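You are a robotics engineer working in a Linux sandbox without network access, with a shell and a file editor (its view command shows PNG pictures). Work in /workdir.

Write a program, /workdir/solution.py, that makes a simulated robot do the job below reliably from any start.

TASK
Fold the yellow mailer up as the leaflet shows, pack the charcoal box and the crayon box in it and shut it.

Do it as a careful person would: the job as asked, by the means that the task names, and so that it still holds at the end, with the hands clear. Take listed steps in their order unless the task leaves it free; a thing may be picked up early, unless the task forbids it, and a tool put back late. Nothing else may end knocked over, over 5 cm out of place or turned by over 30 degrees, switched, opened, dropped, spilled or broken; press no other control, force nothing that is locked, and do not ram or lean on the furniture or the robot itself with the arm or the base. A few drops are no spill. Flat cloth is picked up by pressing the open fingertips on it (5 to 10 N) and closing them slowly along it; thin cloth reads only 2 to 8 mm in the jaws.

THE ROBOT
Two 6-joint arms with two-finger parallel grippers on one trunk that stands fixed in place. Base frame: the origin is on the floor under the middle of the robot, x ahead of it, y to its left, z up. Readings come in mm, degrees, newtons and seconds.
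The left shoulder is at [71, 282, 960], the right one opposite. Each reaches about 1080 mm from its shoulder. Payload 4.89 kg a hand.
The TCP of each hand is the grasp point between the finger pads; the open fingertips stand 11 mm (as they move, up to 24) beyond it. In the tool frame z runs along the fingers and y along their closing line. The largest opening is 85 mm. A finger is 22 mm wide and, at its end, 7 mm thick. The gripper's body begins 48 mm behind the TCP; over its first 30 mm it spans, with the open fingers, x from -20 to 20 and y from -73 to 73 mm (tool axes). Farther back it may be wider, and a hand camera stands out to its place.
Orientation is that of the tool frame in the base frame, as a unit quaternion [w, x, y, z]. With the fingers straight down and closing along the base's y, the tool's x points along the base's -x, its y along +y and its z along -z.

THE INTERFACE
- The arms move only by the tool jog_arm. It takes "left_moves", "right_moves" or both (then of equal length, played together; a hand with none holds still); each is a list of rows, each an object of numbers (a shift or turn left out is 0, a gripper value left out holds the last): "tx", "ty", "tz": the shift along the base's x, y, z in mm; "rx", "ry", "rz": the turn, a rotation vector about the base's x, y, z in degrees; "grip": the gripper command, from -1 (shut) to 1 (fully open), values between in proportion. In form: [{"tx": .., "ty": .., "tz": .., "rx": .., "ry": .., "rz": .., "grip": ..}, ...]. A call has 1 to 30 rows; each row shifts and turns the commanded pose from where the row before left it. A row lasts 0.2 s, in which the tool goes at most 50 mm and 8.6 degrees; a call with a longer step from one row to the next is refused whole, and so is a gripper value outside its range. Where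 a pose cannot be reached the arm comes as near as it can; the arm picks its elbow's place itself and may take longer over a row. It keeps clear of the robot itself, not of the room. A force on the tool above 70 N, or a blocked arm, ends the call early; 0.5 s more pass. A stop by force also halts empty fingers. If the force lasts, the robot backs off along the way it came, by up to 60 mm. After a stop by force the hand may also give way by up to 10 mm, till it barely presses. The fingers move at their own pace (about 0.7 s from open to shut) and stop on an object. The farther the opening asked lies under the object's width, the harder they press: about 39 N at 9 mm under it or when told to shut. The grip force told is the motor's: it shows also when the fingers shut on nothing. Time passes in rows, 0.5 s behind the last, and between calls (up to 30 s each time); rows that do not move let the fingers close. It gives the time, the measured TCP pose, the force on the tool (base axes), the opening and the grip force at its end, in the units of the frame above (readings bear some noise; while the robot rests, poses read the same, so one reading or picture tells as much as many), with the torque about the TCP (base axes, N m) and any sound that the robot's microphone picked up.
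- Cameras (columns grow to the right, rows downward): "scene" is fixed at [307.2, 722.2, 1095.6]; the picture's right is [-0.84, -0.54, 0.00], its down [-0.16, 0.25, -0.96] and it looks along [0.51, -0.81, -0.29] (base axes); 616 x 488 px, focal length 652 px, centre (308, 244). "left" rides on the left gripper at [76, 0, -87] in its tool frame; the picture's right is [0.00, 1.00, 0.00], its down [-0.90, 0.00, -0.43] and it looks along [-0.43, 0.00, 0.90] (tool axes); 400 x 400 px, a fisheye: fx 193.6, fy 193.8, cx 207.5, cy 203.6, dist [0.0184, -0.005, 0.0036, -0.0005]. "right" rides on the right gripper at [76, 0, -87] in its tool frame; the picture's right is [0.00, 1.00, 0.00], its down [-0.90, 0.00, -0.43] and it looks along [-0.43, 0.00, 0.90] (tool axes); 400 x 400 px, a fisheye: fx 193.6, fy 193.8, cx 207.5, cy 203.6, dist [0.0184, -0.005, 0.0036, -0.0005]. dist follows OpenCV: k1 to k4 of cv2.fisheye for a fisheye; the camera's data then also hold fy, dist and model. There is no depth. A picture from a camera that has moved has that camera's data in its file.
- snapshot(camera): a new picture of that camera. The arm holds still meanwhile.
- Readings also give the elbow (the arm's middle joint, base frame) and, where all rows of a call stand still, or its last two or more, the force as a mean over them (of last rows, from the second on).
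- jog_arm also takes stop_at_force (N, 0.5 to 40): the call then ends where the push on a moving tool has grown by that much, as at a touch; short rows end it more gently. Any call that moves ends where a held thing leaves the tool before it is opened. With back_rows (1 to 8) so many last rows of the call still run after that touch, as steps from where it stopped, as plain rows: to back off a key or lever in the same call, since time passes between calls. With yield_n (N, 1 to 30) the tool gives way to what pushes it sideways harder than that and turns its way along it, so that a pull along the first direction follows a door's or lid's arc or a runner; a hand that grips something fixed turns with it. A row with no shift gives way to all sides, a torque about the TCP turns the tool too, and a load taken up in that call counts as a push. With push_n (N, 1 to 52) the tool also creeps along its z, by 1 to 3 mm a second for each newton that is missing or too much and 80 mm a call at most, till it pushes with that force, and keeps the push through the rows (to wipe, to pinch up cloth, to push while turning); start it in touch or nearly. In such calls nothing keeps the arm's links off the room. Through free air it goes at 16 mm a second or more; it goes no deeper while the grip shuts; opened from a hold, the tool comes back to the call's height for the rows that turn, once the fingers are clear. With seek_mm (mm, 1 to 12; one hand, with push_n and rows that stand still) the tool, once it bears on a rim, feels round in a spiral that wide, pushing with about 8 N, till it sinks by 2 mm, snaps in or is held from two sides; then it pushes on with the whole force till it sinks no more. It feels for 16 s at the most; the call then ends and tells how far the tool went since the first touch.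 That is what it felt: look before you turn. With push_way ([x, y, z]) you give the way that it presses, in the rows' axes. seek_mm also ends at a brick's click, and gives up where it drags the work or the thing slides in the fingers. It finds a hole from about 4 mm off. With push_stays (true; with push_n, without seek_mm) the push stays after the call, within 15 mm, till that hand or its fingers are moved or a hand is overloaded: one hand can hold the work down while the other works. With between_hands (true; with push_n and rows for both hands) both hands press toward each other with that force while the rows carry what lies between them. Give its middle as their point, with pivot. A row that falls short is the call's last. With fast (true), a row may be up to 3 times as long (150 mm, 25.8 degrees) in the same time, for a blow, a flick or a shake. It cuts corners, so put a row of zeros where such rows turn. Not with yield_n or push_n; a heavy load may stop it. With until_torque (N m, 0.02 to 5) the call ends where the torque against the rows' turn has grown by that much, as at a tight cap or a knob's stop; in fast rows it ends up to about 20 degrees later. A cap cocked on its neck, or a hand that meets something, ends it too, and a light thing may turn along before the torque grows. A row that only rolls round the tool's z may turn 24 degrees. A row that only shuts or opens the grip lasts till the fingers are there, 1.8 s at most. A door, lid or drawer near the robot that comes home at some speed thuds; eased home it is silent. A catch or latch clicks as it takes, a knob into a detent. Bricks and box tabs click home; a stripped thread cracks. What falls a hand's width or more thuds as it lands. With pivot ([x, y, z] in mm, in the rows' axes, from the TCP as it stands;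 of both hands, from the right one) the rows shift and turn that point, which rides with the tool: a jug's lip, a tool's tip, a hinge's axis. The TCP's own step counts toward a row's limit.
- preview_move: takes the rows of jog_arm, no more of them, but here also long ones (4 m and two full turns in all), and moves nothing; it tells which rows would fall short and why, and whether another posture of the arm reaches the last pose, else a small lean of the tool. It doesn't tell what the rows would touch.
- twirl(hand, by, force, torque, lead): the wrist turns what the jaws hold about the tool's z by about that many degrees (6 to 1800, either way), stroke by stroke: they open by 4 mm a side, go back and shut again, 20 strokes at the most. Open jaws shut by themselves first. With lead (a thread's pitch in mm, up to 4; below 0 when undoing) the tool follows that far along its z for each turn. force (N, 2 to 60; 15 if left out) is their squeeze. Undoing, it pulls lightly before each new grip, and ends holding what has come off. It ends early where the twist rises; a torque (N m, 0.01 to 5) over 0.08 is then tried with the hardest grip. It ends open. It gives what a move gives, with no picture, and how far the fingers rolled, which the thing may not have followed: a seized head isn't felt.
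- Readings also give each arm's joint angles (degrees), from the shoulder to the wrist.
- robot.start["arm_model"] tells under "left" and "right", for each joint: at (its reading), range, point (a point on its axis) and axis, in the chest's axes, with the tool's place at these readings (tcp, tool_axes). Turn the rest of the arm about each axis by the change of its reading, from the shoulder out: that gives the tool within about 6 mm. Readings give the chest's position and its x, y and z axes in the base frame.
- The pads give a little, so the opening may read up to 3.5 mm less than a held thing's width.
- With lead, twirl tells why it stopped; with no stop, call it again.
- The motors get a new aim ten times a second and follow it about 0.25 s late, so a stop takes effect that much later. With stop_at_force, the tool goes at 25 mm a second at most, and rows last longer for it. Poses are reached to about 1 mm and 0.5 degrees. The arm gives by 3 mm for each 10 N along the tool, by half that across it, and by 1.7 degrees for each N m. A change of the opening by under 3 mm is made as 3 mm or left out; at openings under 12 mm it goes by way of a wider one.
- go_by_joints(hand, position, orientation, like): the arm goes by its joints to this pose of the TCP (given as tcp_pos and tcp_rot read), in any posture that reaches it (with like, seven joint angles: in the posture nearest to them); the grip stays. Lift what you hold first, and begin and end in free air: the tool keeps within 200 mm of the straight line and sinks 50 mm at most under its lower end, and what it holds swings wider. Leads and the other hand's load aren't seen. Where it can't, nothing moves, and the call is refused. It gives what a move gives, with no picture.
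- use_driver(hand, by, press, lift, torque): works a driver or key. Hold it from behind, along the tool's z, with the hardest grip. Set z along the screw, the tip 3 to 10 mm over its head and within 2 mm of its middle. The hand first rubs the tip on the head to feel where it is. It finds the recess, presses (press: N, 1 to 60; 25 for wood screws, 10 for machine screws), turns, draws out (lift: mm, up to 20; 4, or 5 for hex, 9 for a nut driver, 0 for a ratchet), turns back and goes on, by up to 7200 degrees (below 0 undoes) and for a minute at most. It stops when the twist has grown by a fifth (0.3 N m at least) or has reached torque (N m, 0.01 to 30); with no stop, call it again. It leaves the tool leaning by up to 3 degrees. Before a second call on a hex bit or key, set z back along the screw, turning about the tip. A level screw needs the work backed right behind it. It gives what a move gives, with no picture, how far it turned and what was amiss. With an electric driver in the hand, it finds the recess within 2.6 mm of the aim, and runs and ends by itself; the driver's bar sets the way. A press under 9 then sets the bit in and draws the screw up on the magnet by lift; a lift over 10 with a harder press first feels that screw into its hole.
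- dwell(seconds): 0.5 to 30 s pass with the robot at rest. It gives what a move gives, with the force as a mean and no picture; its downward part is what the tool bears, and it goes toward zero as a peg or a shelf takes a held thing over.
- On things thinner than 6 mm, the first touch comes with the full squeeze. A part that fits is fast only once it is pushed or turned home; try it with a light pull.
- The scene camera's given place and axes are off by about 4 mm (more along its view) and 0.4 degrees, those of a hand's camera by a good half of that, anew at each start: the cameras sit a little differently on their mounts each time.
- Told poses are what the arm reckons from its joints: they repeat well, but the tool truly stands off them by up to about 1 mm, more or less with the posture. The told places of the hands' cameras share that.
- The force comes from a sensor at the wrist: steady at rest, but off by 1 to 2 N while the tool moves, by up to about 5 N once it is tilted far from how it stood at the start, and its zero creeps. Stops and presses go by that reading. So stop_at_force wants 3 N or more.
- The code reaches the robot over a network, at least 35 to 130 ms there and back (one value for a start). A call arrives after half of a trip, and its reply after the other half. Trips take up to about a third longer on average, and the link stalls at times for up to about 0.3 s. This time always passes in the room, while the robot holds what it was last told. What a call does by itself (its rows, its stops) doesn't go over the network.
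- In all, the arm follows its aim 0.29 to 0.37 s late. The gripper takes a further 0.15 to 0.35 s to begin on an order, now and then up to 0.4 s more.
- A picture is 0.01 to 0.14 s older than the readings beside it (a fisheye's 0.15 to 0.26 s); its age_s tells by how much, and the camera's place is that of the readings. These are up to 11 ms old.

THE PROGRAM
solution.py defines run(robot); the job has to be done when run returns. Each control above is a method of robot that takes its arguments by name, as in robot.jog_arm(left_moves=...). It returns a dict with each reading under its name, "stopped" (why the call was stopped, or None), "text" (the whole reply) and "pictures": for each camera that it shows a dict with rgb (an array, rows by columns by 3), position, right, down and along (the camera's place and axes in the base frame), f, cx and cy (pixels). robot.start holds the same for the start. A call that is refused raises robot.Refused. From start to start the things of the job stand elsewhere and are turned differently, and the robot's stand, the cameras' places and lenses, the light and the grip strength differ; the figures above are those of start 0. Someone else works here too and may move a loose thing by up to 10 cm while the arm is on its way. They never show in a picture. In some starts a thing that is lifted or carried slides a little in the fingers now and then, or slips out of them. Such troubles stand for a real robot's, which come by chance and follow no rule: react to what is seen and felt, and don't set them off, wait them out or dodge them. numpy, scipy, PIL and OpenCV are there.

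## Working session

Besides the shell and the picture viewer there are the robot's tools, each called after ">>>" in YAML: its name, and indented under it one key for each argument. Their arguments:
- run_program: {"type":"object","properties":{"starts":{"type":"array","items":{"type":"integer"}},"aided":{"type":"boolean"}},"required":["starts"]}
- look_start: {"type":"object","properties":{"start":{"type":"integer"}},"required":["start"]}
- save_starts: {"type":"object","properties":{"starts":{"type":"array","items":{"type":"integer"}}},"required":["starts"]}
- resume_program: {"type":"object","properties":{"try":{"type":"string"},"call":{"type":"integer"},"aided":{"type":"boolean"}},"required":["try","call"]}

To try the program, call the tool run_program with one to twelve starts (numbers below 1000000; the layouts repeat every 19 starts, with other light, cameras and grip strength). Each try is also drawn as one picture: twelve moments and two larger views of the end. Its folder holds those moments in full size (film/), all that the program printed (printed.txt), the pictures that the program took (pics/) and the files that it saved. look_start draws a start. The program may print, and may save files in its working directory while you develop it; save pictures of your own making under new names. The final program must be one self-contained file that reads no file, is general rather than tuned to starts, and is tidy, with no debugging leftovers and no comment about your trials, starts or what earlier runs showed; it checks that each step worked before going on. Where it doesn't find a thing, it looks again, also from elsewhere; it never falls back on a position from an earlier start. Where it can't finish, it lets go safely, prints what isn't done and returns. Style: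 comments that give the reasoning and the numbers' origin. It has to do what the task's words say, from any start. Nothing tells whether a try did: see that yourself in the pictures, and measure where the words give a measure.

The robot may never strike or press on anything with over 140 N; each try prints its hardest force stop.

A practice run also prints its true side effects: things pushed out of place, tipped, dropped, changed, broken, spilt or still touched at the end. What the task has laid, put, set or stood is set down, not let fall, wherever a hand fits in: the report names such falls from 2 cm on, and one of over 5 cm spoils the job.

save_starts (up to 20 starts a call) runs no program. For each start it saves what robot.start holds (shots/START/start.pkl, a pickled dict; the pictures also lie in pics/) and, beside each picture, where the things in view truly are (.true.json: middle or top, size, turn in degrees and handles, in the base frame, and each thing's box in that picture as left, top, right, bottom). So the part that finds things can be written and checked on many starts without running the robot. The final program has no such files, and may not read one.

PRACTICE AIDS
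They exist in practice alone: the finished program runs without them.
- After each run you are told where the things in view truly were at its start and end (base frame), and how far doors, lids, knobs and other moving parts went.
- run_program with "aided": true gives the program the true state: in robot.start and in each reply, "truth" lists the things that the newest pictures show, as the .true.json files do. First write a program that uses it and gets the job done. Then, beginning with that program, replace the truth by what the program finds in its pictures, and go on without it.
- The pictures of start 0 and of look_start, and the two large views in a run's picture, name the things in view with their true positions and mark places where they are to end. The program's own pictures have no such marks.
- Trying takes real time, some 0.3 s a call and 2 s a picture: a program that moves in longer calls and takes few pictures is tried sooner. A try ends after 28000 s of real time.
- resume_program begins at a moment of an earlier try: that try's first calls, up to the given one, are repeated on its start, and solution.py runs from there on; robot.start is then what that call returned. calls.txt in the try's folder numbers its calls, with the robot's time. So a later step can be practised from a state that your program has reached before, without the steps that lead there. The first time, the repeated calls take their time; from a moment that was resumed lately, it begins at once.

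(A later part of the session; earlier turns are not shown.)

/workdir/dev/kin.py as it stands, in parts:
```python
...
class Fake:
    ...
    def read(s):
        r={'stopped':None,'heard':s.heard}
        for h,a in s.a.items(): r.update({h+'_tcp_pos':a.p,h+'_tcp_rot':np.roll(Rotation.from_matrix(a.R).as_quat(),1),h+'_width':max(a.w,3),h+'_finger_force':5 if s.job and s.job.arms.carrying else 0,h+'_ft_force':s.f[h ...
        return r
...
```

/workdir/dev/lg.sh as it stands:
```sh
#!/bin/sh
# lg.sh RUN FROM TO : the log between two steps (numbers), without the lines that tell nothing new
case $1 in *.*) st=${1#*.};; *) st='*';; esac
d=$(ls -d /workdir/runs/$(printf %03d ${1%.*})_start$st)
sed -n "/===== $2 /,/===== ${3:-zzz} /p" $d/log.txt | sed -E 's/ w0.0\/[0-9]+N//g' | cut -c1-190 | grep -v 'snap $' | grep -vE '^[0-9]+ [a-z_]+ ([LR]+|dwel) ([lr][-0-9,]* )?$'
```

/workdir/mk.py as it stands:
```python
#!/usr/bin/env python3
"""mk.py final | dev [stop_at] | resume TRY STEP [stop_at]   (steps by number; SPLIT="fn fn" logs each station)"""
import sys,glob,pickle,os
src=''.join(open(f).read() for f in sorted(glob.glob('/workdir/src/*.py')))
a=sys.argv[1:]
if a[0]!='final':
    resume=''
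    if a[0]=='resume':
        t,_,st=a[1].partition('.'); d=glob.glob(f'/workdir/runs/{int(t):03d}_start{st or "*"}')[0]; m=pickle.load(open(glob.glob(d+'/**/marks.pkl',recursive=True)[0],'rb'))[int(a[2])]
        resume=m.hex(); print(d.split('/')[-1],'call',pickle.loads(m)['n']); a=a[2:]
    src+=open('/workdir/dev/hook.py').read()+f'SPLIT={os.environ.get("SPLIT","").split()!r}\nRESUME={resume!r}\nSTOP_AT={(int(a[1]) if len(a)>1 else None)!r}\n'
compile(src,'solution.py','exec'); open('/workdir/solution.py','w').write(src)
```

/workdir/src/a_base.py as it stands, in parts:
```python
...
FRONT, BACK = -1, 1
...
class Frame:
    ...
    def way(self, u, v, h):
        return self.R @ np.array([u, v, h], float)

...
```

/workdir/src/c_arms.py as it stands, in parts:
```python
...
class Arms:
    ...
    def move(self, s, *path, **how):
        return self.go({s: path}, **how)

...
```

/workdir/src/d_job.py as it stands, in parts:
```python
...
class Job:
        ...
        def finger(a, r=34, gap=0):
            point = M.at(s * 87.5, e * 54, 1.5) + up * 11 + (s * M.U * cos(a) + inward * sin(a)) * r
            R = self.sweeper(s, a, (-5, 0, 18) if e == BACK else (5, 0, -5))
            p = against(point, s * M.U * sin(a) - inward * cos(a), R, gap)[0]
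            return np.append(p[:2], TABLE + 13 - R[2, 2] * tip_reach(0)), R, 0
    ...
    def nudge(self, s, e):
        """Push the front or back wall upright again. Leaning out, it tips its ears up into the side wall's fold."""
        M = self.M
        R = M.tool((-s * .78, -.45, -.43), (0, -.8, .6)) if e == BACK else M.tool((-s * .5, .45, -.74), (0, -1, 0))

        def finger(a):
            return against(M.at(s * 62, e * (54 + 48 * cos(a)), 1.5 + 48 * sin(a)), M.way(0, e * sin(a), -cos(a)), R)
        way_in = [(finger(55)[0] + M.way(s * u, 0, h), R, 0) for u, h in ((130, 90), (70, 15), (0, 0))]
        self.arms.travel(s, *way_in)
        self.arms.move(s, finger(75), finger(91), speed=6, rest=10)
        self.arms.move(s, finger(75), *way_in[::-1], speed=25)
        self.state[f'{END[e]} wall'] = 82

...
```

```bash
cd /workdir && dev/lg.sh 43 8 | sed -E 's/ (ch|cr)=[-0-9,t]+//g' | tail -n +14 | head -90
```

```text
185 roll_side L w15.0/11N l4,-2,-2 r3,2,26 @=654,-7,-85 F=77 Lfe=90 Li=123 Lt=49 Ltab=76,5.0
186 roll_side L w11.2/14N l-3,-2,-7 r3,2,26 F=78 Li=122 Lt=54 Ltab=82,4.0
187 roll_side L w9.5/23N l-4,-2,-8 r2,2,26 @=655,-7,-85,t1 F=79 Lt=56 Ltab=84,3.7 Ro=1
188 roll_side L w11.2/10N l-4,-2,6 r2,3,24 @=655,-7,-85 Li=121 Ltab=82,3.8
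189 roll_side L w10.5/9N l-5,-3,14 r2,3,24 F=80 Lt=57 Ltab=83,3.7
190 roll_side L w10.9/9N l-7,-2,18 r2,4,24 Lt=56 Ltab=82,3.7
191 roll_side L w10.5/9N l-9,-2,27 r2,4,24 Li=120 Lt=58 Ltab=83,3.5
192 roll_side L w9.5/9N l-9,-2,36 r1,4,24 F=81 Li=119 Lt=60 Ltab=84,3.3
193 roll_side L w9.9/9N l-10,-4,47 r2,4,24 Li=114 Lt=65 Ltab=84,2.8
194 roll_side L w9.9/10N l-10,-4,57 r2,4,25 B=82 F=82 Li=110 Lt=69 Ltab=83,2.4
195 roll_side L w9.9/8N l-5,-4,3 r2,2,25 Li=112 Lt=67 Ltab=85,2.6
196 withdraw R l-3,-1,6 @=655,-8,-85 Li=113
197 withdraw R l-2,0,6 @=656,-8,-85 Rw=4 tuck=0
198 withdraw R l-1,0,6 @=656,-9,-85
199 leave R l-2,0,6 r-2,1,-3 Ri=0
200 nudge R l-1,0,6 r-1,0,-4 
201 nudge R l-1,0,7 r-1,-1,-4 @=658,-9,-84,t1 F=86
202 nudge R l0,0,7 r-2,0,-4 @=657,-9,-84
203 nudge R l1,0,7 r-3,0,-4 
204 nudge R l0,-1,7 r-3,1,-4 @=656,-9,-85 B=91
205 nudge R l0,0,6 r-3,0,-4 @=657,-9,-84 Rw=3
206 roll_side R l0,1,7 r-1,1,-3 
207 roll_side L w9.5/6N r-1,1,-3 @=656,-9,-85,t1
208 roll_side L w9.5/7N l-1,0,5 r-1,1,-3 
209 roll_side L w9.5/7N l-2,2,15 r-1,1,-3 @=655,-9,-85
210 roll_side L w9.9/7N l-1,1,22 r-1,1,-3 F=87 Li=100 Lt=80 Ltab=85,1.2 HEARD click, click
211 roll_side L w9.5/7N l-1,0,4 r-1,1,-3 @=655,-10,-85 F=88 Ltab=85,1.1
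212 roll_side L l-1,0,5 r-1,1,-3 Ltab=84,1.2
213 roll_side L l-1,0,3 r-1,1,-3 Lt=79 Ltab=83,1.3
   FIT mailer 0.92 655.3,-9.7,275.5 err 0.3,0.3,0.5 Lbe=83(-7) Lo=87(-2) Lt=82(+3) Li=97(-3) Rfe=88(+6)
===== 9 raise the right side 217
218 hold L @=657,-8,-87
219 hold L l-1,-4,26 @=658,-9,-87
220 lift_edge R l-1,-4,26 Ro=0
221 lift_edge R l-1,-4,26 r0,-2,5 
223 lift_edge R l-1,-4,26 r6,1,0 Ri=8 Rt=8
224 lift_edge R l-1,-4,26 r4,3,2 Ri=39 Rt=15
225 lift_edge R l-1,-4,24 Ri=15 Rt=2
226 get_under R l-1,-4,24 r-2,0,-4 
227 raise_side R l-2,-3,24 r7,2,-3 @=658,-8,-87 B=85 Lbe=89 Ri=19 Ro=60 Rt=6 Rw=24
228 raise_side R l-2,-3,24 r-2,1,-4 B=88 Lbe=90 Ri=16 Rt=3 lid=-1
229 view_from R l-2,-3,24 r-1,0,-3 
231 view_from R l-1,-3,24 Rw=4
   FIT mailer 0.85 658.8,-6.0,272.8 err 0.8,2.0,-0.2 Lbe=83(-7) Rfe=88(+6) Ro=27(-33) Rt=2(-1) Ri=15(-2)
===== 10 roll in the right wall 232
233 curl_in R l-1,-3,23 r-2,1,-4 
234 curl_in R l-1,-3,23 r-1,1,-4 Rfe=87 Ri=22 Ro=71 Rt=7
235 curl_in R l-1,-3,24 r1,0,-3 Rbe=90 Rfe=90 Ri=27 Ro=90 Rt=12
236 curl_in R l-1,-2,24 Ri=34 Rt=24
237 curl_in R w25.2/4N l-4,-3,26 r0,0,4 Ri=36 Rt=40
238 curl_in R w25.2/3N l-3,-3,25 r0,1,4 Ri=35 Rt=65
239 curl_in R l-4,-4,26 Ri=25 Rt=97 STOP stopped in row 8 (right hand): the held thing left the tool; the commanded pose is now the
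240 curl_in R w20.7/7N l-4,-4,26 r-2,3,-1 Rbe=89 Rfe=89 Ri=35 Ro=89 Rt=99
241 curl_in R w32.3/4N l-4,-3,26 r6,-1,4 Rbe=90 Rfe=90 Ri=54 Ro=90 Rtab=55,6.5
242 roll_side R w28.6/3N l-4,-2,25 r4,1,11 Ri=57 Rtab=58,4.3
243 roll_side R w24.5/4N l-4,-2,25 r4,0,8 Ri=61 Rt=98 Rtab=62,3.1
244 roll_side R w23.5/11N l-4,-3,26 r-1,1,3 Ri=67 Rt=94 Rtab=63,3.0
245 roll_side R w20.1/13N l-4,-3,26 Rbe=89 Rfe=89 Ri=81 Ro=89 Rt=84 Rtab=69,2.8
246 roll_side R w14.3/12N l-3,-3,26 r-3,-1,-2 Ri=100 Rt=73 Rtab=77,2.6
247 roll_side R w9.5/15N l-4,-3,26 r2,0,-7 Rbe=90 Rfe=90 Ri=110 Ro=90 Rt=70 Rtab=85,2.3
248 roll_side R w9.5/15N l-3,-2,26 r2,-1,7 
249 roll_side R w9.5/6N l-3,-2,26 r3,-2,8 B=89 Ri=100 Rt=80 Rtab=85,1.1 HEARD click, click
250 roll_side R w9.5/7N l-3,-3,26 Rtab=85,1.2
251 roll_side R l-3,-3,26 Ri=99 Rtab=83,1.2
253 view_from R l-1,-4,26 r-1,1,-3 
255 view_from R l-1,-4,26 r-1,1,-3 
   FIT mailer 0.90 659.5,-6.1,272.6 err 1.5,1.9,-0.4 Lbe=83(-7) Ro=89(-0) Rt=82(+2) Ri=97(-2)
===== 11 pack the crayon box 256
```

```bash
cd /workdir && for d in runs/041_start* runs/039_start*; do echo "${d#runs/}: $(awk '/===== 4 /,/===== 11 /' $d/log.txt | grep -v FIT | grep -oE '===== [0-9]+|[RL]w=[-0-9]+' | sed 's/===== /#/' | tr '\n' ' ')"; done
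```

```text
041_start0: #4 #5 #6 #7 #8 #9 #10 #11 
041_start1: #4 #5 #6 #7 #8 #9 #10 #11 
041_start10: #4 #5 #6 #7 #8 Rw=3 
041_start11: #4 #5 #6 #7 #8 #9 #10 #11 
041_start12: #4 #5 #6 #7 #8 
041_start13: #4 #5 #6 #7 #8 #9 #10 #11 
041_start15: #4 #5 #6 #7 #8 #9 #10 #11 
041_start16: #4 #5 #6 #7 #8 #9 #10 #11 
041_start17: #4 #5 #6 #7 #8 #9 #10 #11 
041_start18: #4 #5 #6 #7 #8 #9 #10 #11 
041_start7: #4 #5 #6 #7 #8 #9 #10 #11 
041_start9: #4 #5 #6 #7 #8 #9 #10 #11 
039_start2: #4 #5 #6 #7 #8 #9 #10 #11 
039_start3: #4 #5 #6 #7 #8 Rw=3 #9 #10 #11 
039_start4: #4 #5 #6 #7 #8 #9 #10 #11 
039_start5: #4 #5 #6 #7 #8 #9 #10 #11 
039_start6: #4 #5 #6 #7 #8 #9 #10 #11 
039_start8: #4 #5 #6 #7 #8 Rw=3 #9 #10 #11 
```

```bash
cd /workdir && python3 - <<'E'
p='src/d_job.py'; s=open(p).read()
a="""        self.arms.move(s, finger(75), finger(91), speed=6, rest=10)
"""
assert a in s
s=s.replace(a,"""        # The back wall stops short, or the lid's wing would come into the side flap's way.
        self.arms.move(s, finger(75), finger(91 if e == FRONT else 89), speed=6, rest=10)
""")
open(p,'w').write(s)
from PIL import Image
im=Image.open('runs/043_start10/film/00_0s.png'); print(im.size)
w,h=im.size; im.crop((int(w*.68),int(h*.15),w,int(h*.8))).resize((int(w*.32*4),int(h*.65*4)),Image.LANCZOS).save('v/m.png')
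E
ls v | head -40
```

```text
leaf0.png
m.png
sc0.png
sc12.png
sc18.png
sc6.pngTraceback (most recent call last):
  File "<stdin>", line 10, in <module>
    fp = builtins.open(filename, "rb")
FileNotFoundError: [Errno 2] No such file or directory: 'runs/043_start10/film/00_0s.png'
```

View /workdir/v/m.png

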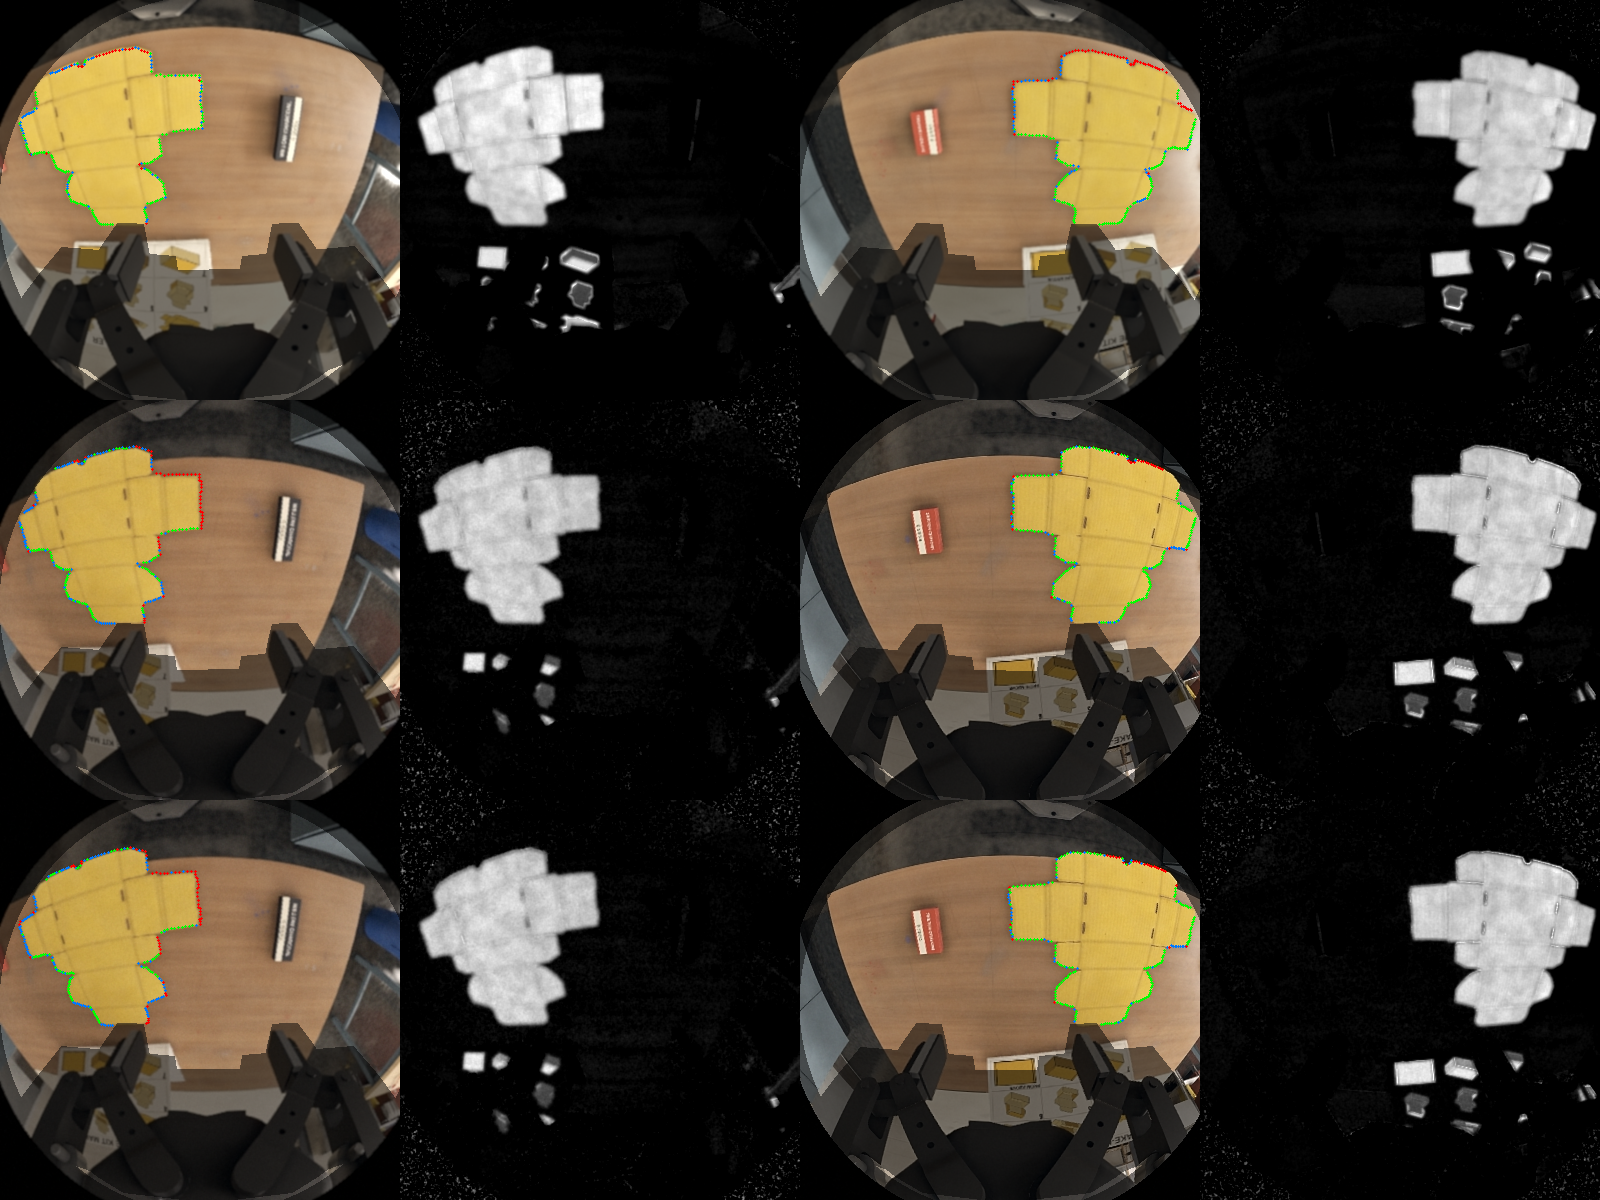

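View /workdir/v/leaf0.png

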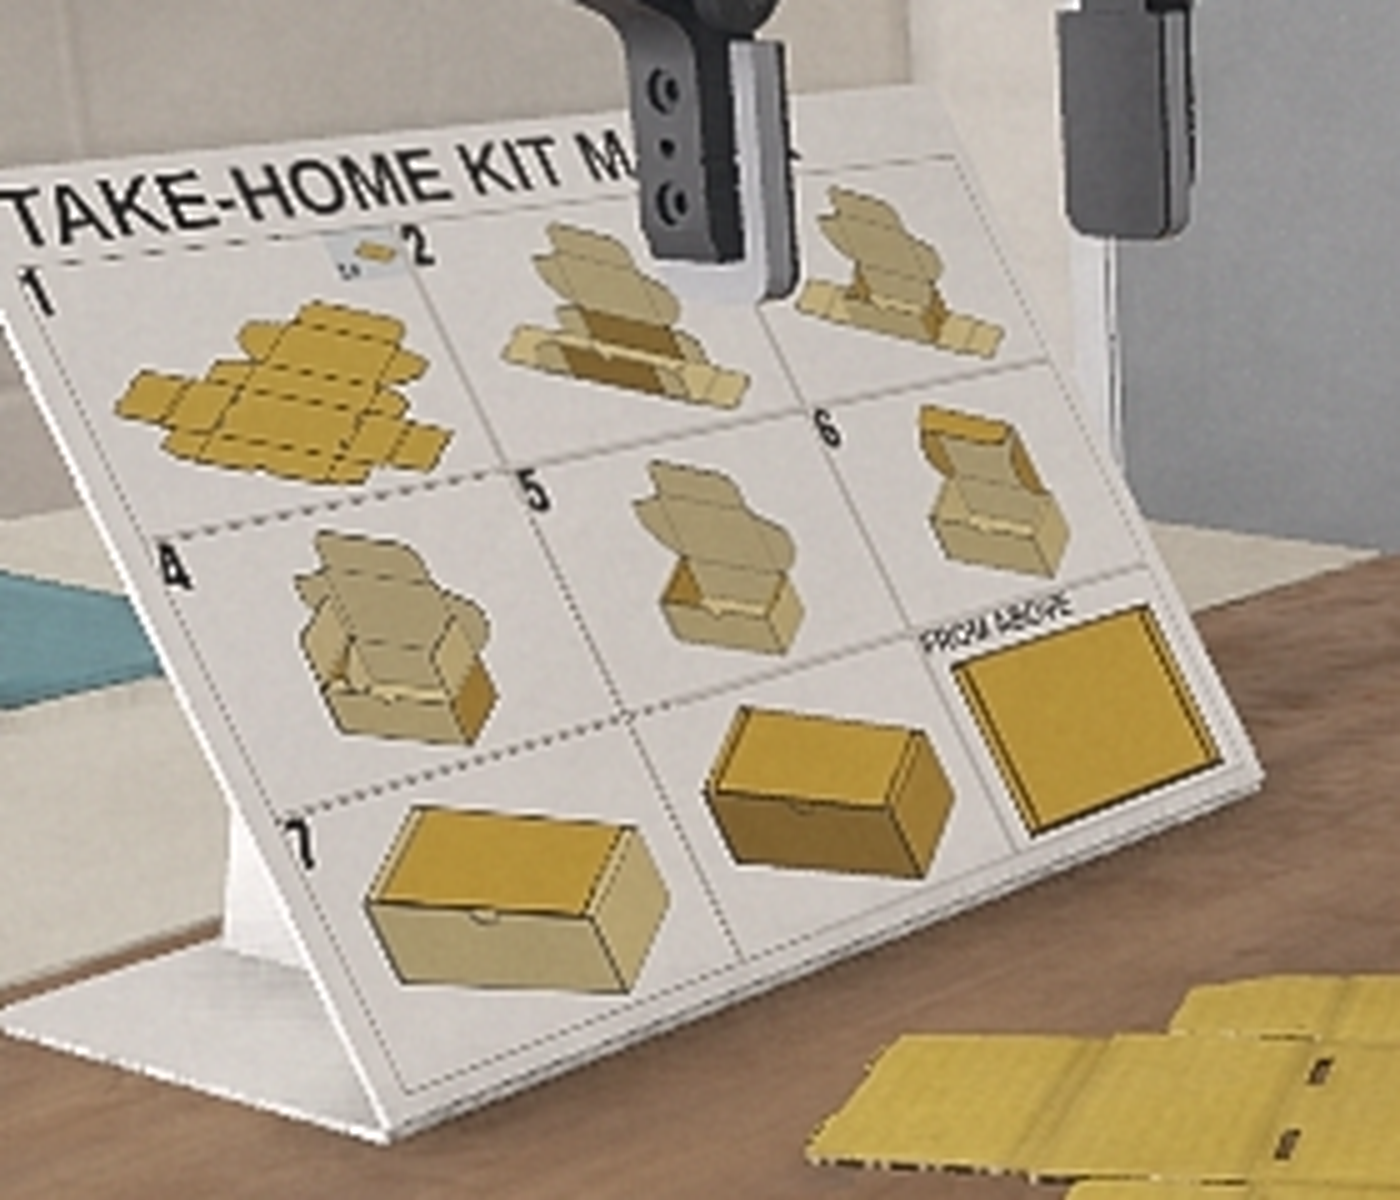

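```bash
cd /workdir; ./mk.py dev
```

```text
(no output)
```

>>> run_program:
  starts: [19,20,21,22,23,24,25,26,27,28,29,31]
  aided: false

```text
start 19: the program ran to its end; ended at 876 s after 377 calls; force stops 0; side effects: none; picture: runs/044_start19/film.png
truly, at the start (base frame, mm): yellow mailer middle [758.0, -20.0, 741.0], turned 27.0 degrees; charcoal box middle [812.0, 296.0, 748.0], turned -58.0 degrees; yellow mailer inside top [756.0, -17.0, 743.0], turned 27.0 degrees; crayon box middle [900.0, -337.0, 748.0], turned -11.0 degrees; yellow mailer left front ear middle [696.0, -145.0, 741.0], turned to -0.0 degrees (shut 90.0, open 0.0); yellow mailer left inner wall middle [589.0, -105.0, 741.0], turned to 0.0 degrees (shut 90.0, open 0.0); yellow mailer left wall top middle [619.0, -90.0, 741.0], turned to -0.0 degrees (shut 90.0, open 0.0); yellow mailer left outer wall middle [649.0, -75.0, 741.0], turned to -0.0 degrees (shut 90.0, open 0.0); yellow mailer left lid wing middle [591.0, 84.0, 741.0], turned to 0.0 degrees (shut 90.0, open 0.0); yellow mailer tuck flap middle [647.0, 200.0, 741.0], turned to -0.0 degrees (shut 90.0, open 0.0); yellow mailer lid middle [682.0, 129.0, 741.0], turned to -0.0 degrees (shut 90.0, open 0.0); yellow mailer front wall middle [795.0, -96.0, 741.0], turned to 0.0 degrees (shut 90.0, open 0.0); yellow mailer left back ear middle [621.0, 4.0, 741.0], turned to 0.0 degrees (shut 90.0, open 0.0); yellow mailer back wall middle [720.0, 55.0, 741.0], turned to -0.0 degrees (shut 90.0, open 0.0); yellow mailer right lid wing middle [773.0, 175.0, 741.0], turned to 0.0 degrees (shut 90.0, open 0.0); yellow mailer right back ear middle [820.0, 104.0, 741.0], turned to 0.0 degrees (shut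 90.0, open 0.0)
truly, at the end (base frame, mm): yellow mailer left wall top middle [653.0, 89.0, 803.0], turned to 85.0 degrees (shut 90.0, open 0.0); yellow mailer right wall top middle [659.0, -86.0, 803.0], turned to 80.2 degrees (shut 90.0, open 0.0); yellow mailer left outer wall middle [653.0, 92.0, 772.0], turned to 89.6 degrees (shut 90.0, open 0.0); yellow mailer right outer wall middle [660.0, -89.0, 772.0], turned to 89.6 degrees (shut 90.0, open 0.0); yellow mailer left inner wall middle [653.0, 85.0, 773.0], turned to 94.3 degrees (shut 90.0, open 0.0); yellow mailer left lid wing middle [654.0, 78.0, 778.0], turned to 97.2 degrees (shut 90.0, open 0.0); yellow mailer right inner wall middle [659.0, -82.0, 774.0], turned to 99.0 degrees (shut 90.0, open 0.0); yellow mailer lid middle [657.0, 2.0, 800.0], turned to 91.4 degrees (shut 90.0, open 0.0); yellow mailer front wall middle [602.0, -1.0, 772.0], turned to 89.3 degrees (shut 90.0, open 0.0)
truly, parts that move: yellow mailer left front ear turns from 90 (shut) to 0 (open) degrees: -0 at the start, -8 to 155.6 on the way, 89.5 at the end; yellow mailer left inner wall turns from 90 (shut) to 0 (open) degrees: 0 at the start, 0 to 110.8 on the way, 94.3 at the end; yellow mailer left wall top turns from 90 (shut) to 0 (open) degrees: -0 at the start, -0.9 to 86.3 on the way, 85 at the end; yellow mailer left outer wall turns from 90 (shut) to 0 (open) degrees: -0 at the start, -0 to 92.2 on the way, 89.6 at the end; yellow mailer left lid wing turns from 90 (shut) to 0 (open) degrees: 0 at the start, 0 to 167.8 on the way, 97.2 at the end; yellow mailer tuck flap turns from 90 (shut) to 0 (open) degrees: -0 at the start, -0 to 113.4 on the way, 88.2 at the end; yellow mailer lid turns from 90 (shut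) to 0 (open) degrees: -0 at the start, -20.2 to 91.4 on the way, 91.4 at the end; yellow mailer front wall turns from 90 (shut) to 0 (open) degrees: 0 at the start, 0 to 138.7 on the way, 89.3 at the end
The mailer is folded, packed and shut.
calls 377 real 1552s step 15 again {}

start 20: the program ran to its end; ended at 823 s after 354 calls; force stops 0; side effects: none; picture: runs/044_start20/film.png
truly, at the start (base frame, mm): yellow mailer middle [631.0, 72.0, 741.0], turned -80.0 degrees; charcoal box middle [792.0, 328.0, 748.0], turned 64.0 degrees; yellow mailer inside top [634.0, 72.0, 743.0], turned -80.0 degrees; crayon box middle [685.0, -235.0, 748.0], turned 79.0 degrees; yellow mailer right inner wall middle [662.0, -114.0, 741.0], turned to 0.0 degrees (shut 90.0, open 0.0); yellow mailer left inner wall middle [599.0, 258.0, 741.0], turned to 0.0 degrees (shut 90.0, open 0.0); yellow mailer right wall top middle [657.0, -81.0, 741.0], turned to 0.0 degrees (shut 90.0, open 0.0); yellow mailer left wall top middle [604.0, 225.0, 741.0], turned to 0.0 degrees (shut 90.0, open 0.0); yellow mailer right outer wall middle [651.0, -48.0, 741.0], turned to -0.0 degrees (shut 90.0, open 0.0); yellow mailer left front ear middle [530.0, 167.0, 741.0], turned to -0.0 degrees (shut 90.0, open 0.0); yellow mailer left outer wall middle [610.0, 191.0, 741.0], turned to -0.0 degrees (shut 90.0, open 0.0); yellow mailer right back ear middle [731.0, -24.0, 741.0], turned to 0.0 degrees (shut 90.0, open 0.0); yellow mailer right front ear middle [567.0, -52.0, 741.0], turned to -0.0 degrees (shut 90.0, open 0.0); yellow mailer left back ear middle [694.0, 195.0, 741.0], turned to 0.0 degrees (shut 90.0, open 0.0); yellow mailer right lid wing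 middle [813.0, 0.0, 741.0], turned to 0.0 degrees (shut 90.0, open 0.0); yellow mailer front wall middle [548.0, 57.0, 741.0], turned to 0.0 degrees (shut 90.0, open 0.0)
truly, at the end (base frame, mm): yellow mailer right wall top middle [663.0, -79.0, 803.0], turned to 80.6 degrees (shut 90.0, open 0.0); yellow mailer left wall top middle [659.0, 96.0, 803.0], turned to 81.9 degrees (shut 90.0, open 0.0); yellow mailer right outer wall middle [663.0, -82.0, 772.0], turned to 89.6 degrees (shut 90.0, open 0.0); yellow mailer right inner wall middle [663.0, -75.0, 774.0], turned to 98.7 degrees (shut 90.0, open 0.0); yellow mailer left outer wall middle [659.0, 100.0, 772.0], turned to 89.6 degrees (shut 90.0, open 0.0); yellow mailer right lid wing middle [664.0, -68.0, 778.0], turned to 97.5 degrees (shut 90.0, open 0.0); yellow mailer left inner wall middle [659.0, 92.0, 773.0], turned to 97.4 degrees (shut 90.0, open 0.0); yellow mailer left lid wing middle [660.0, 85.0, 778.0], turned to 96.6 degrees (shut 90.0, open 0.0); yellow mailer lid middle [661.0, 9.0, 800.0], turned to 91.3 degrees (shut 90.0, open 0.0); yellow mailer front wall middle [607.0, 7.0, 772.0], turned to 89.2 degrees (shut 90.0, open 0.0)
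truly, parts that move: yellow mailer right inner wall turns from 90 (shut) to 0 (open) degrees: 0 at the start, 0 to 107.4 on the way, 98.7 at the end; yellow mailer left inner wall turns from 90 (shut) to 0 (open) degrees: 0 at the start, 0 to 112.7 on the way, 97.4 at the end; yellow mailer right wall top turns from 90 (shut) to 0 (open) degrees: 0 at the start, -1.1 to 99.3 on the way, 80.6 at the end; yellow mailer left wall top turns from 90 (shut) to 0 (open) degrees: 0 at the start, -0.1 to 83.2 on the way, 81.9 at the end; yellow mailer right outer wall turns from 90 (shut) to 0 (open) degrees: -0 at the start, -0 to 90.4 on the way, 89.6 at the end; yellow mailer left front ear turns from 90 (shut) to 0 (open) degrees: -0 at the start, -9.1 to 152.9 on the way, 89.5 at the end; yellow mailer left outer wall turns from 90 (shut) to 0 (open) degrees: -0 at the start, -0 to 91.7 on the way, 89.6 at the end; yellow mailer right back ear turns from 90 (shut) to 0 (open) degrees: 0 at the start, -11.1 to 152.5 on the way, 89.5 at the end
The mailer is folded, packed and shut.
calls 354 real 1423s step 15 again {}

start 21: the program ran to its end; ended at 848 s after 362 calls; force stops 0; side effects: none; picture: runs/044_start21/film.png
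truly, at the start (base frame, mm): yellow mailer middle [717.0, -40.0, 741.0], turned -128.0 degrees; charcoal box middle [861.0, 270.0, 748.0], turned -97.0 degrees; yellow mailer inside top [720.0, -42.0, 743.0], turned -128.0 degrees; crayon box middle [693.0, -296.0, 748.0], turned -172.0 degrees; yellow mailer right back ear middle [714.0, -179.0, 741.0], turned to 0.0 degrees (shut 90.0, open 0.0); yellow mailer right inner wall middle [600.0, -188.0, 741.0], turned to 0.0 degrees (shut 90.0, open 0.0); yellow mailer right lid wing middle [786.0, -224.0, 741.0], turned to 0.0 degrees (shut 90.0, open 0.0); yellow mailer right wall top middle [621.0, -162.0, 741.0], turned to 0.0 degrees (shut 90.0, open 0.0); yellow mailer right outer wall middle [642.0, -136.0, 741.0], turned to -0.0 degrees (shut 90.0, open 0.0); yellow mailer back wall middle [784.0, -92.0, 741.0], turned to -0.0 degrees (shut 90.0, open 0.0); yellow mailer lid middle [849.0, -144.0, 741.0], turned to -0.0 degrees (shut 90.0, open 0.0); yellow mailer right front ear middle [583.0, -76.0, 741.0], turned to -0.0 degrees (shut 90.0, open 0.0); yellow mailer tuck flap middle [911.0, -192.0, 741.0], turned to -0.0 degrees (shut 90.0, open 0.0); yellow mailer left front ear middle [720.0, 99.0, 741.0], turned to -0.0 degrees (shut 90.0, open 0.0); yellow mailer front wall middle [651.0, 12.0, 741.0], turned to 0.0 degrees (shut 90.0, open 0.0); yellow mailer left lid wing middle [912.0, -64.0, 741.0], turned to 0.0 degrees (shut 90.0, open 0.0)
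truly, at the end (base frame, mm): yellow mailer right wall top middle [658.0, -87.0, 803.0], turned to 80.0 degrees (shut 90.0, open 0.0); yellow mailer left wall top middle [662.0, 88.0, 803.0], turned to 78.5 degrees (shut 90.0, open 0.0); yellow mailer right outer wall middle [658.0, -91.0, 772.0], turned to 89.6 degrees (shut 90.0, open 0.0); yellow mailer left outer wall middle [662.0, 91.0, 772.0], turned to 89.7 degrees (shut 90.0, open 0.0); yellow mailer right inner wall middle [658.0, -83.0, 774.0], turned to 99.2 degrees (shut 90.0, open 0.0); yellow mailer left inner wall middle [662.0, 84.0, 774.0], turned to 100.7 degrees (shut 90.0, open 0.0); yellow mailer right lid wing middle [659.0, -76.0, 778.0], turned to 98.7 degrees (shut 90.0, open 0.0); yellow mailer lid middle [660.0, 0.0, 800.0], turned to 91.3 degrees (shut 90.0, open 0.0); yellow mailer front wall middle [606.0, 2.0, 772.0], turned to 89.2 degrees (shut 90.0, open 0.0)
truly, parts that move: yellow mailer right back ear turns from 90 (shut) to 0 (open) degrees: 0 at the start, -10.6 to 153.6 on the way, 89.5 at the end; yellow mailer right inner wall turns from 90 (shut) to 0 (open) degrees: 0 at the start, 0 to 108 on the way, 99.2 at the end; yellow mailer right lid wing turns from 90 (shut) to 0 (open) degrees: 0 at the start, -19.4 to 170 on the way, 98.7 at the end; yellow mailer right wall top turns from 90 (shut) to 0 (open) degrees: 0 at the start, 0 to 99 on the way, 80 at the end; yellow mailer right outer wall turns from 90 (shut) to 0 (open) degrees: -0 at the start, -0 to 90.4 on the way, 89.6 at the end; yellow mailer back wall turns from 90 (shut) to 0 (open) degrees: -0 at the start, -0 to 140.8 on the way, 91.1 at the end; yellow mailer lid turns from 90 (shut) to 0 (open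) degrees: -0 at the start, -21.2 to 91.4 on the way, 91.3 at the end; yellow mailer right front ear turns from 90 (shut) to 0 (open) degrees: -0 at the start, -5.6 to 149.2 on the way, 89.5 at the end
The mailer is folded, packed and shut.
calls 362 real 1467s step 15 again {}

start 22: the program ran to its end; ended at 839 s after 369 calls; force stops 0; side effects: none; picture: runs/044_start22/film.png
truly, at the start (base frame, mm): yellow mailer middle [711.0, 14.0, 741.0], turned -26.0 degrees; charcoal box middle [638.0, 381.0, 748.0], turned -98.0 degrees; yellow mailer inside top [712.0, 17.0, 743.0], turned -26.0 degrees; crayon box middle [620.0, -418.0, 748.0], turned 72.0 degrees; yellow mailer left lid wing middle [691.0, 209.0, 741.0], turned to 0.0 degrees (shut 90.0, open 0.0); yellow mailer left back ear middle [646.0, 137.0, 741.0], turned to 0.0 degrees (shut 90.0, open 0.0); yellow mailer front wall middle [674.0, -62.0, 741.0], turned to 0.0 degrees (shut 90.0, open 0.0); yellow mailer right front ear middle [775.0, -109.0, 741.0], turned to -0.0 degrees (shut 90.0, open 0.0); yellow mailer left inner wall middle [540.0, 95.0, 741.0], turned to 0.0 degrees (shut 90.0, open 0.0); yellow mailer left wall top middle [570.0, 81.0, 741.0], turned to -0.0 degrees (shut 90.0, open 0.0); yellow mailer left outer wall middle [601.0, 66.0, 741.0], turned to -0.0 degrees (shut 90.0, open 0.0); yellow mailer lid middle [783.0, 165.0, 741.0], turned to -0.0 degrees (shut 90.0, open 0.0); yellow mailer tuck flap middle [817.0, 236.0, 741.0], turned to -0.0 degrees (shut 90.0, open 0.0); yellow mailer left front ear middle [574.0, -13.0, 741.0], turned to -0.0 degrees (shut 90.0, open 0.0); yellow mailer back wall middle [747.0, 90.0, 741.0], turned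 to -0.0 degrees (shut 90.0, open 0.0); yellow mailer right outer wall middle [820.0, -39.0, 741.0], turned to -0.0 degrees (shut 90.0, open 0.0)
truly, at the end (base frame, mm): yellow mailer right wall top middle [657.0, -91.0, 803.0], turned to 80.6 degrees (shut 90.0, open 0.0); yellow mailer left wall top middle [650.0, 84.0, 803.0], turned to 82.7 degrees (shut 90.0, open 0.0); yellow mailer right outer wall middle [657.0, -95.0, 772.0], turned to 89.6 degrees (shut 90.0, open 0.0); yellow mailer left outer wall middle [650.0, 87.0, 772.0], turned to 89.6 degrees (shut 90.0, open 0.0); yellow mailer right inner wall middle [656.0, -88.0, 774.0], turned to 98.7 degrees (shut 90.0, open 0.0); yellow mailer right lid wing middle [657.0, -81.0, 778.0], turned to 96.4 degrees (shut 90.0, open 0.0); yellow mailer left inner wall middle [650.0, 80.0, 773.0], turned to 96.6 degrees (shut 90.0, open 0.0); yellow mailer left lid wing middle [652.0, 73.0, 778.0], turned to 98.1 degrees (shut 90.0, open 0.0); yellow mailer lid middle [654.0, -4.0, 800.0], turned to 91.3 degrees (shut 90.0, open 0.0); yellow mailer front wall middle [599.0, -6.0, 772.0], turned to 89.3 degrees (shut 90.0, open 0.0); leaflet middle [1063.0, -42.0, 873.0], turned -93.0 degrees
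truly, parts that move: yellow mailer left lid wing turns from 90 (shut) to 0 (open) degrees: 0 at the start, 0 to 169.6 on the way, 98.1 at the end; yellow mailer left back ear turns from 90 (shut) to 0 (open) degrees: 0 at the start, -0.8 to 157 on the way, 89.5 at the end; yellow mailer front wall turns from 90 (shut) to 0 (open) degrees: 0 at the start, 0 to 140 on the way, 89.3 at the end; yellow mailer right front ear turns from 90 (shut) to 0 (open) degrees: -0 at the start, -10.6 to 149.6 on the way, 89.5 at the end; yellow mailer left inner wall turns from 90 (shut) to 0 (open) degrees: 0 at the start, 0 to 112.7 on the way, 96.6 at the end; yellow mailer left wall top turns from 90 (shut) to 0 (open) degrees: -0 at the start, -1.1 to 84.1 on the way, 82.7 at the end; yellow mailer left outer wall turns from 90 (shut) to 0 (open) degrees: -0 at the start, -0 to 91.6 on the way, 89.6 at the end; yellow mailer lid turns from 90 (shut) to 0 (open) degrees: -0 at the start, -20.3 to 91.4 on the way, 91.3 at the end
The mailer is folded, packed and shut.
calls 369 real 1463s step 15 again {}

start 23: the program ran to its end; ended at 817 s after 354 calls; force stops 0; side effects: none; picture: runs/044_start23/film.png
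truly, at the start (base frame, mm): yellow mailer middle [650.0, -6.0, 741.0], turned -79.0 degrees; charcoal box middle [714.0, 335.0, 748.0], turned -7.0 degrees; yellow mailer inside top [654.0, -5.0, 743.0], turned -79.0 degrees; crayon box middle [582.0, -315.0, 748.0], turned -47.0 degrees; yellow mailer right inner wall middle [687.0, -191.0, 741.0], turned to 0.0 degrees (shut 90.0, open 0.0); yellow mailer right wall top middle [681.0, -158.0, 741.0], turned to 0.0 degrees (shut 90.0, open 0.0); yellow mailer right outer wall middle [674.0, -125.0, 741.0], turned to -0.0 degrees (shut 90.0, open 0.0); yellow mailer right front ear middle [590.0, -131.0, 741.0], turned to -0.0 degrees (shut 90.0, open 0.0); yellow mailer right back ear middle [753.0, -98.0, 741.0], turned to 0.0 degrees (shut 90.0, open 0.0); yellow mailer left inner wall middle [613.0, 179.0, 741.0], turned to 0.0 degrees (shut 90.0, open 0.0); yellow mailer left front ear middle [547.0, 87.0, 741.0], turned to -0.0 degrees (shut 90.0, open 0.0); yellow mailer left wall top middle [620.0, 147.0, 741.0], turned to 0.0 degrees (shut 90.0, open 0.0); yellow mailer front wall middle [568.0, -22.0, 741.0], turned to 0.0 degrees (shut 90.0, open 0.0); yellow mailer left outer wall middle [627.0, 114.0, 741.0], turned to -0.0 degrees (shut 90.0, open 0.0); yellow mailer right lid wing middle [835.0, -73.0, 741.0], turned to 0.0 degrees (shut 90.0, open 0.0); yellow mailer back wall middle [733.0, 11.0, 741.0], turned to -0.0 degrees (shut 90.0, open 0.0)
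truly, at the end (base frame, mm): yellow mailer right wall top middle [662.0, -86.0, 803.0], turned to 79.8 degrees (shut 90.0, open 0.0); yellow mailer left wall top middle [654.0, 89.0, 803.0], turned to 83.0 degrees (shut 90.0, open 0.0); yellow mailer right outer wall middle [662.0, -90.0, 772.0], turned to 89.6 degrees (shut 90.0, open 0.0); yellow mailer left outer wall middle [654.0, 92.0, 772.0], turned to 89.6 degrees (shut 90.0, open 0.0); yellow mailer right inner wall middle [662.0, -82.0, 774.0], turned to 99.4 degrees (shut 90.0, open 0.0); yellow mailer right lid wing middle [663.0, -75.0, 778.0], turned to 98.7 degrees (shut 90.0, open 0.0); yellow mailer left inner wall middle [654.0, 85.0, 773.0], turned to 96.3 degrees (shut 90.0, open 0.0); yellow mailer left lid wing middle [656.0, 78.0, 778.0], turned to 96.2 degrees (shut 90.0, open 0.0); yellow mailer lid middle [658.0, 1.0, 800.0], turned to 91.3 degrees (shut 90.0, open 0.0); yellow mailer front wall middle [604.0, -1.0, 772.0], turned to 89.2 degrees (shut 90.0, open 0.0); leaflet middle [1073.0, 81.0, 873.0], turned -86.0 degrees
truly, parts that move: yellow mailer right inner wall turns from 90 (shut) to 0 (open) degrees: 0 at the start, 0 to 107.2 on the way, 99.4 at the end; yellow mailer right wall top turns from 90 (shut) to 0 (open) degrees: 0 at the start, -1.2 to 99.1 on the way, 79.8 at the end; yellow mailer right outer wall turns from 90 (shut) to 0 (open) degrees: -0 at the start, -0 to 90.4 on the way, 89.6 at the end; yellow mailer right front ear turns from 90 (shut) to 0 (open) degrees: -0 at the start, -8.3 to 150.4 on the way, 89.5 at the end; yellow mailer right back ear turns from 90 (shut) to 0 (open) degrees: 0 at the start, -10.4 to 149.7 on the way, 89.5 at the end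; yellow mailer left inner wall turns from 90 (shut) to 0 (open) degrees: 0 at the start, 0 to 111.3 on the way, 96.3 at the end; yellow mailer left front ear turns from 90 (shut) to 0 (open) degrees: -0 at the start, -8.3 to 155.5 on the way, 89.5 at the end; yellow mailer left wall top turns from 90 (shut) to 0 (open) degrees: 0 at the start, -1.2 to 84.4 on the way, 83 at the end
The mailer is folded, packed and shut.
calls 354 real 1414s step 15 again {}

start 24: the program ran to its end; ended at 950 s after 413 calls; force stops 0; side effects: none; picture: runs/044_start24/film.png
truly, at the start (base frame, mm): yellow mailer middle [698.0, 84.0, 741.0], turned 121.0 degrees; charcoal box middle [834.0, 260.0, 748.0], turned -156.0 degrees; yellow mailer inside top [694.0, 82.0, 743.0], turned 121.0 degrees; crayon box middle [720.0, -353.0, 748.0], turned 138.0 degrees; yellow mailer right inner wall middle [599.0, 245.0, 741.0], turned to 0.0 degrees (shut 90.0, open 0.0); yellow mailer right wall top middle [617.0, 216.0, 741.0], turned to 0.0 degrees (shut 90.0, open 0.0); yellow mailer right outer wall middle [634.0, 187.0, 741.0], turned to -0.0 degrees (shut 90.0, open 0.0); yellow mailer right front ear middle [711.0, 222.0, 741.0], turned to -0.0 degrees (shut 90.0, open 0.0); yellow mailer left lid wing middle [608.0, -91.0, 741.0], turned to 0.0 degrees (shut 90.0, open 0.0); yellow mailer left back ear middle [685.0, -55.0, 741.0], turned to 0.0 degrees (shut 90.0, open 0.0); yellow mailer left inner wall middle [796.0, -77.0, 741.0], turned to 0.0 degrees (shut 90.0, open 0.0); yellow mailer right back ear middle [569.0, 135.0, 741.0], turned to 0.0 degrees (shut 90.0, open 0.0); yellow mailer left wall top middle [779.0, -49.0, 741.0],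 turned to 0.0 degrees (shut 90.0, open 0.0); yellow mailer left outer wall middle [761.0, -20.0, 741.0], turned to -0.0 degrees (shut 90.0, open 0.0); yellow mailer right lid wing middle [501.0, 83.0, 741.0], turned to 0.0 degrees (shut 90.0, open 0.0); yellow mailer front wall middle [769.0, 128.0, 741.0], turned to 0.0 degrees (shut 90.0, open 0.0)
truly, at the end (base frame, mm): yellow mailer right wall top middle [655.0, -87.0, 803.0], turned to 80.5 degrees (shut 90.0, open 0.0); yellow mailer left wall top middle [654.0, 89.0, 803.0], turned to 84.1 degrees (shut 90.0, open 0.0); yellow mailer right outer wall middle [655.0, -90.0, 772.0], turned to 89.6 degrees (shut 90.0, open 0.0); yellow mailer left outer wall middle [654.0, 92.0, 772.0], turned to 89.6 degrees (shut 90.0, open 0.0); yellow mailer right inner wall middle [655.0, -83.0, 774.0], turned to 98.8 degrees (shut 90.0, open 0.0); yellow mailer right lid wing middle [656.0, -76.0, 778.0], turned to 97.4 degrees (shut 90.0, open 0.0); yellow mailer left inner wall middle [654.0, 85.0, 773.0], turned to 95.1 degrees (shut 90.0, open 0.0); yellow mailer left lid wing middle [655.0, 77.0, 778.0], turned to 98.4 degrees (shut 90.0, open 0.0); yellow mailer lid middle [655.0, 1.0, 800.0], turned to 91.3 degrees (shut 90.0, open 0.0); yellow mailer front wall middle [601.0, 1.0, 772.0], turned to 89.2 degrees (shut 90.0, open 0.0); yellow mailer back wall middle [708.0, 1.0, 772.0], turned to 91.2 degrees (shut 90.0, open 0.0)
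truly, parts that move: yellow mailer right inner wall turns from 90 (shut) to 0 (open) degrees: 0 at the start, 0 to 107.6 on the way, 98.8 at the end; yellow mailer right wall top turns from 90 (shut) to 0 (open) degrees: 0 at the start, -1.1 to 98.9 on the way, 80.5 at the end; yellow mailer right outer wall turns from 90 (shut) to 0 (open) degrees: -0 at the start, -0 to 90.4 on the way, 89.6 at the end; yellow mailer right front ear turns from 90 (shut) to 0 (open) degrees: -0 at the start, -9.9 to 149.4 on the way, 89.5 at the end; yellow mailer left lid wing turns from 90 (shut) to 0 (open) degrees: 0 at the start, 0 to 169.7 on the way, 98.4 at the end; yellow mailer left back ear turns from 90 (shut) to 0 (open) degrees: 0 at the start, -0.8 to 154.4 on the way, 89.5 at the end; yellow mailer left inner wall turns from 90 (shut) to 0 (open) degrees: 0 at the start, 0 to 110.8 on the way, 95.1 at the end; yellow mailer right back ear turns from 90 (shut) to 0 (open) degrees: 0 at the start, -10 to 152 on the way, 89.5 at the end
While trying to pack the charcoal box: stopped in row 17 (left hand): the held thing left the tool; the commanded pose is now the measured one
The mailer is folded, packed and shut.
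calls 413 real 1650s step 15 again {12: 2}

start 25: the program ran to its end; ended at 834 s after 357 calls; force stops 0; side effects: none; picture: runs/044_start25/film.png
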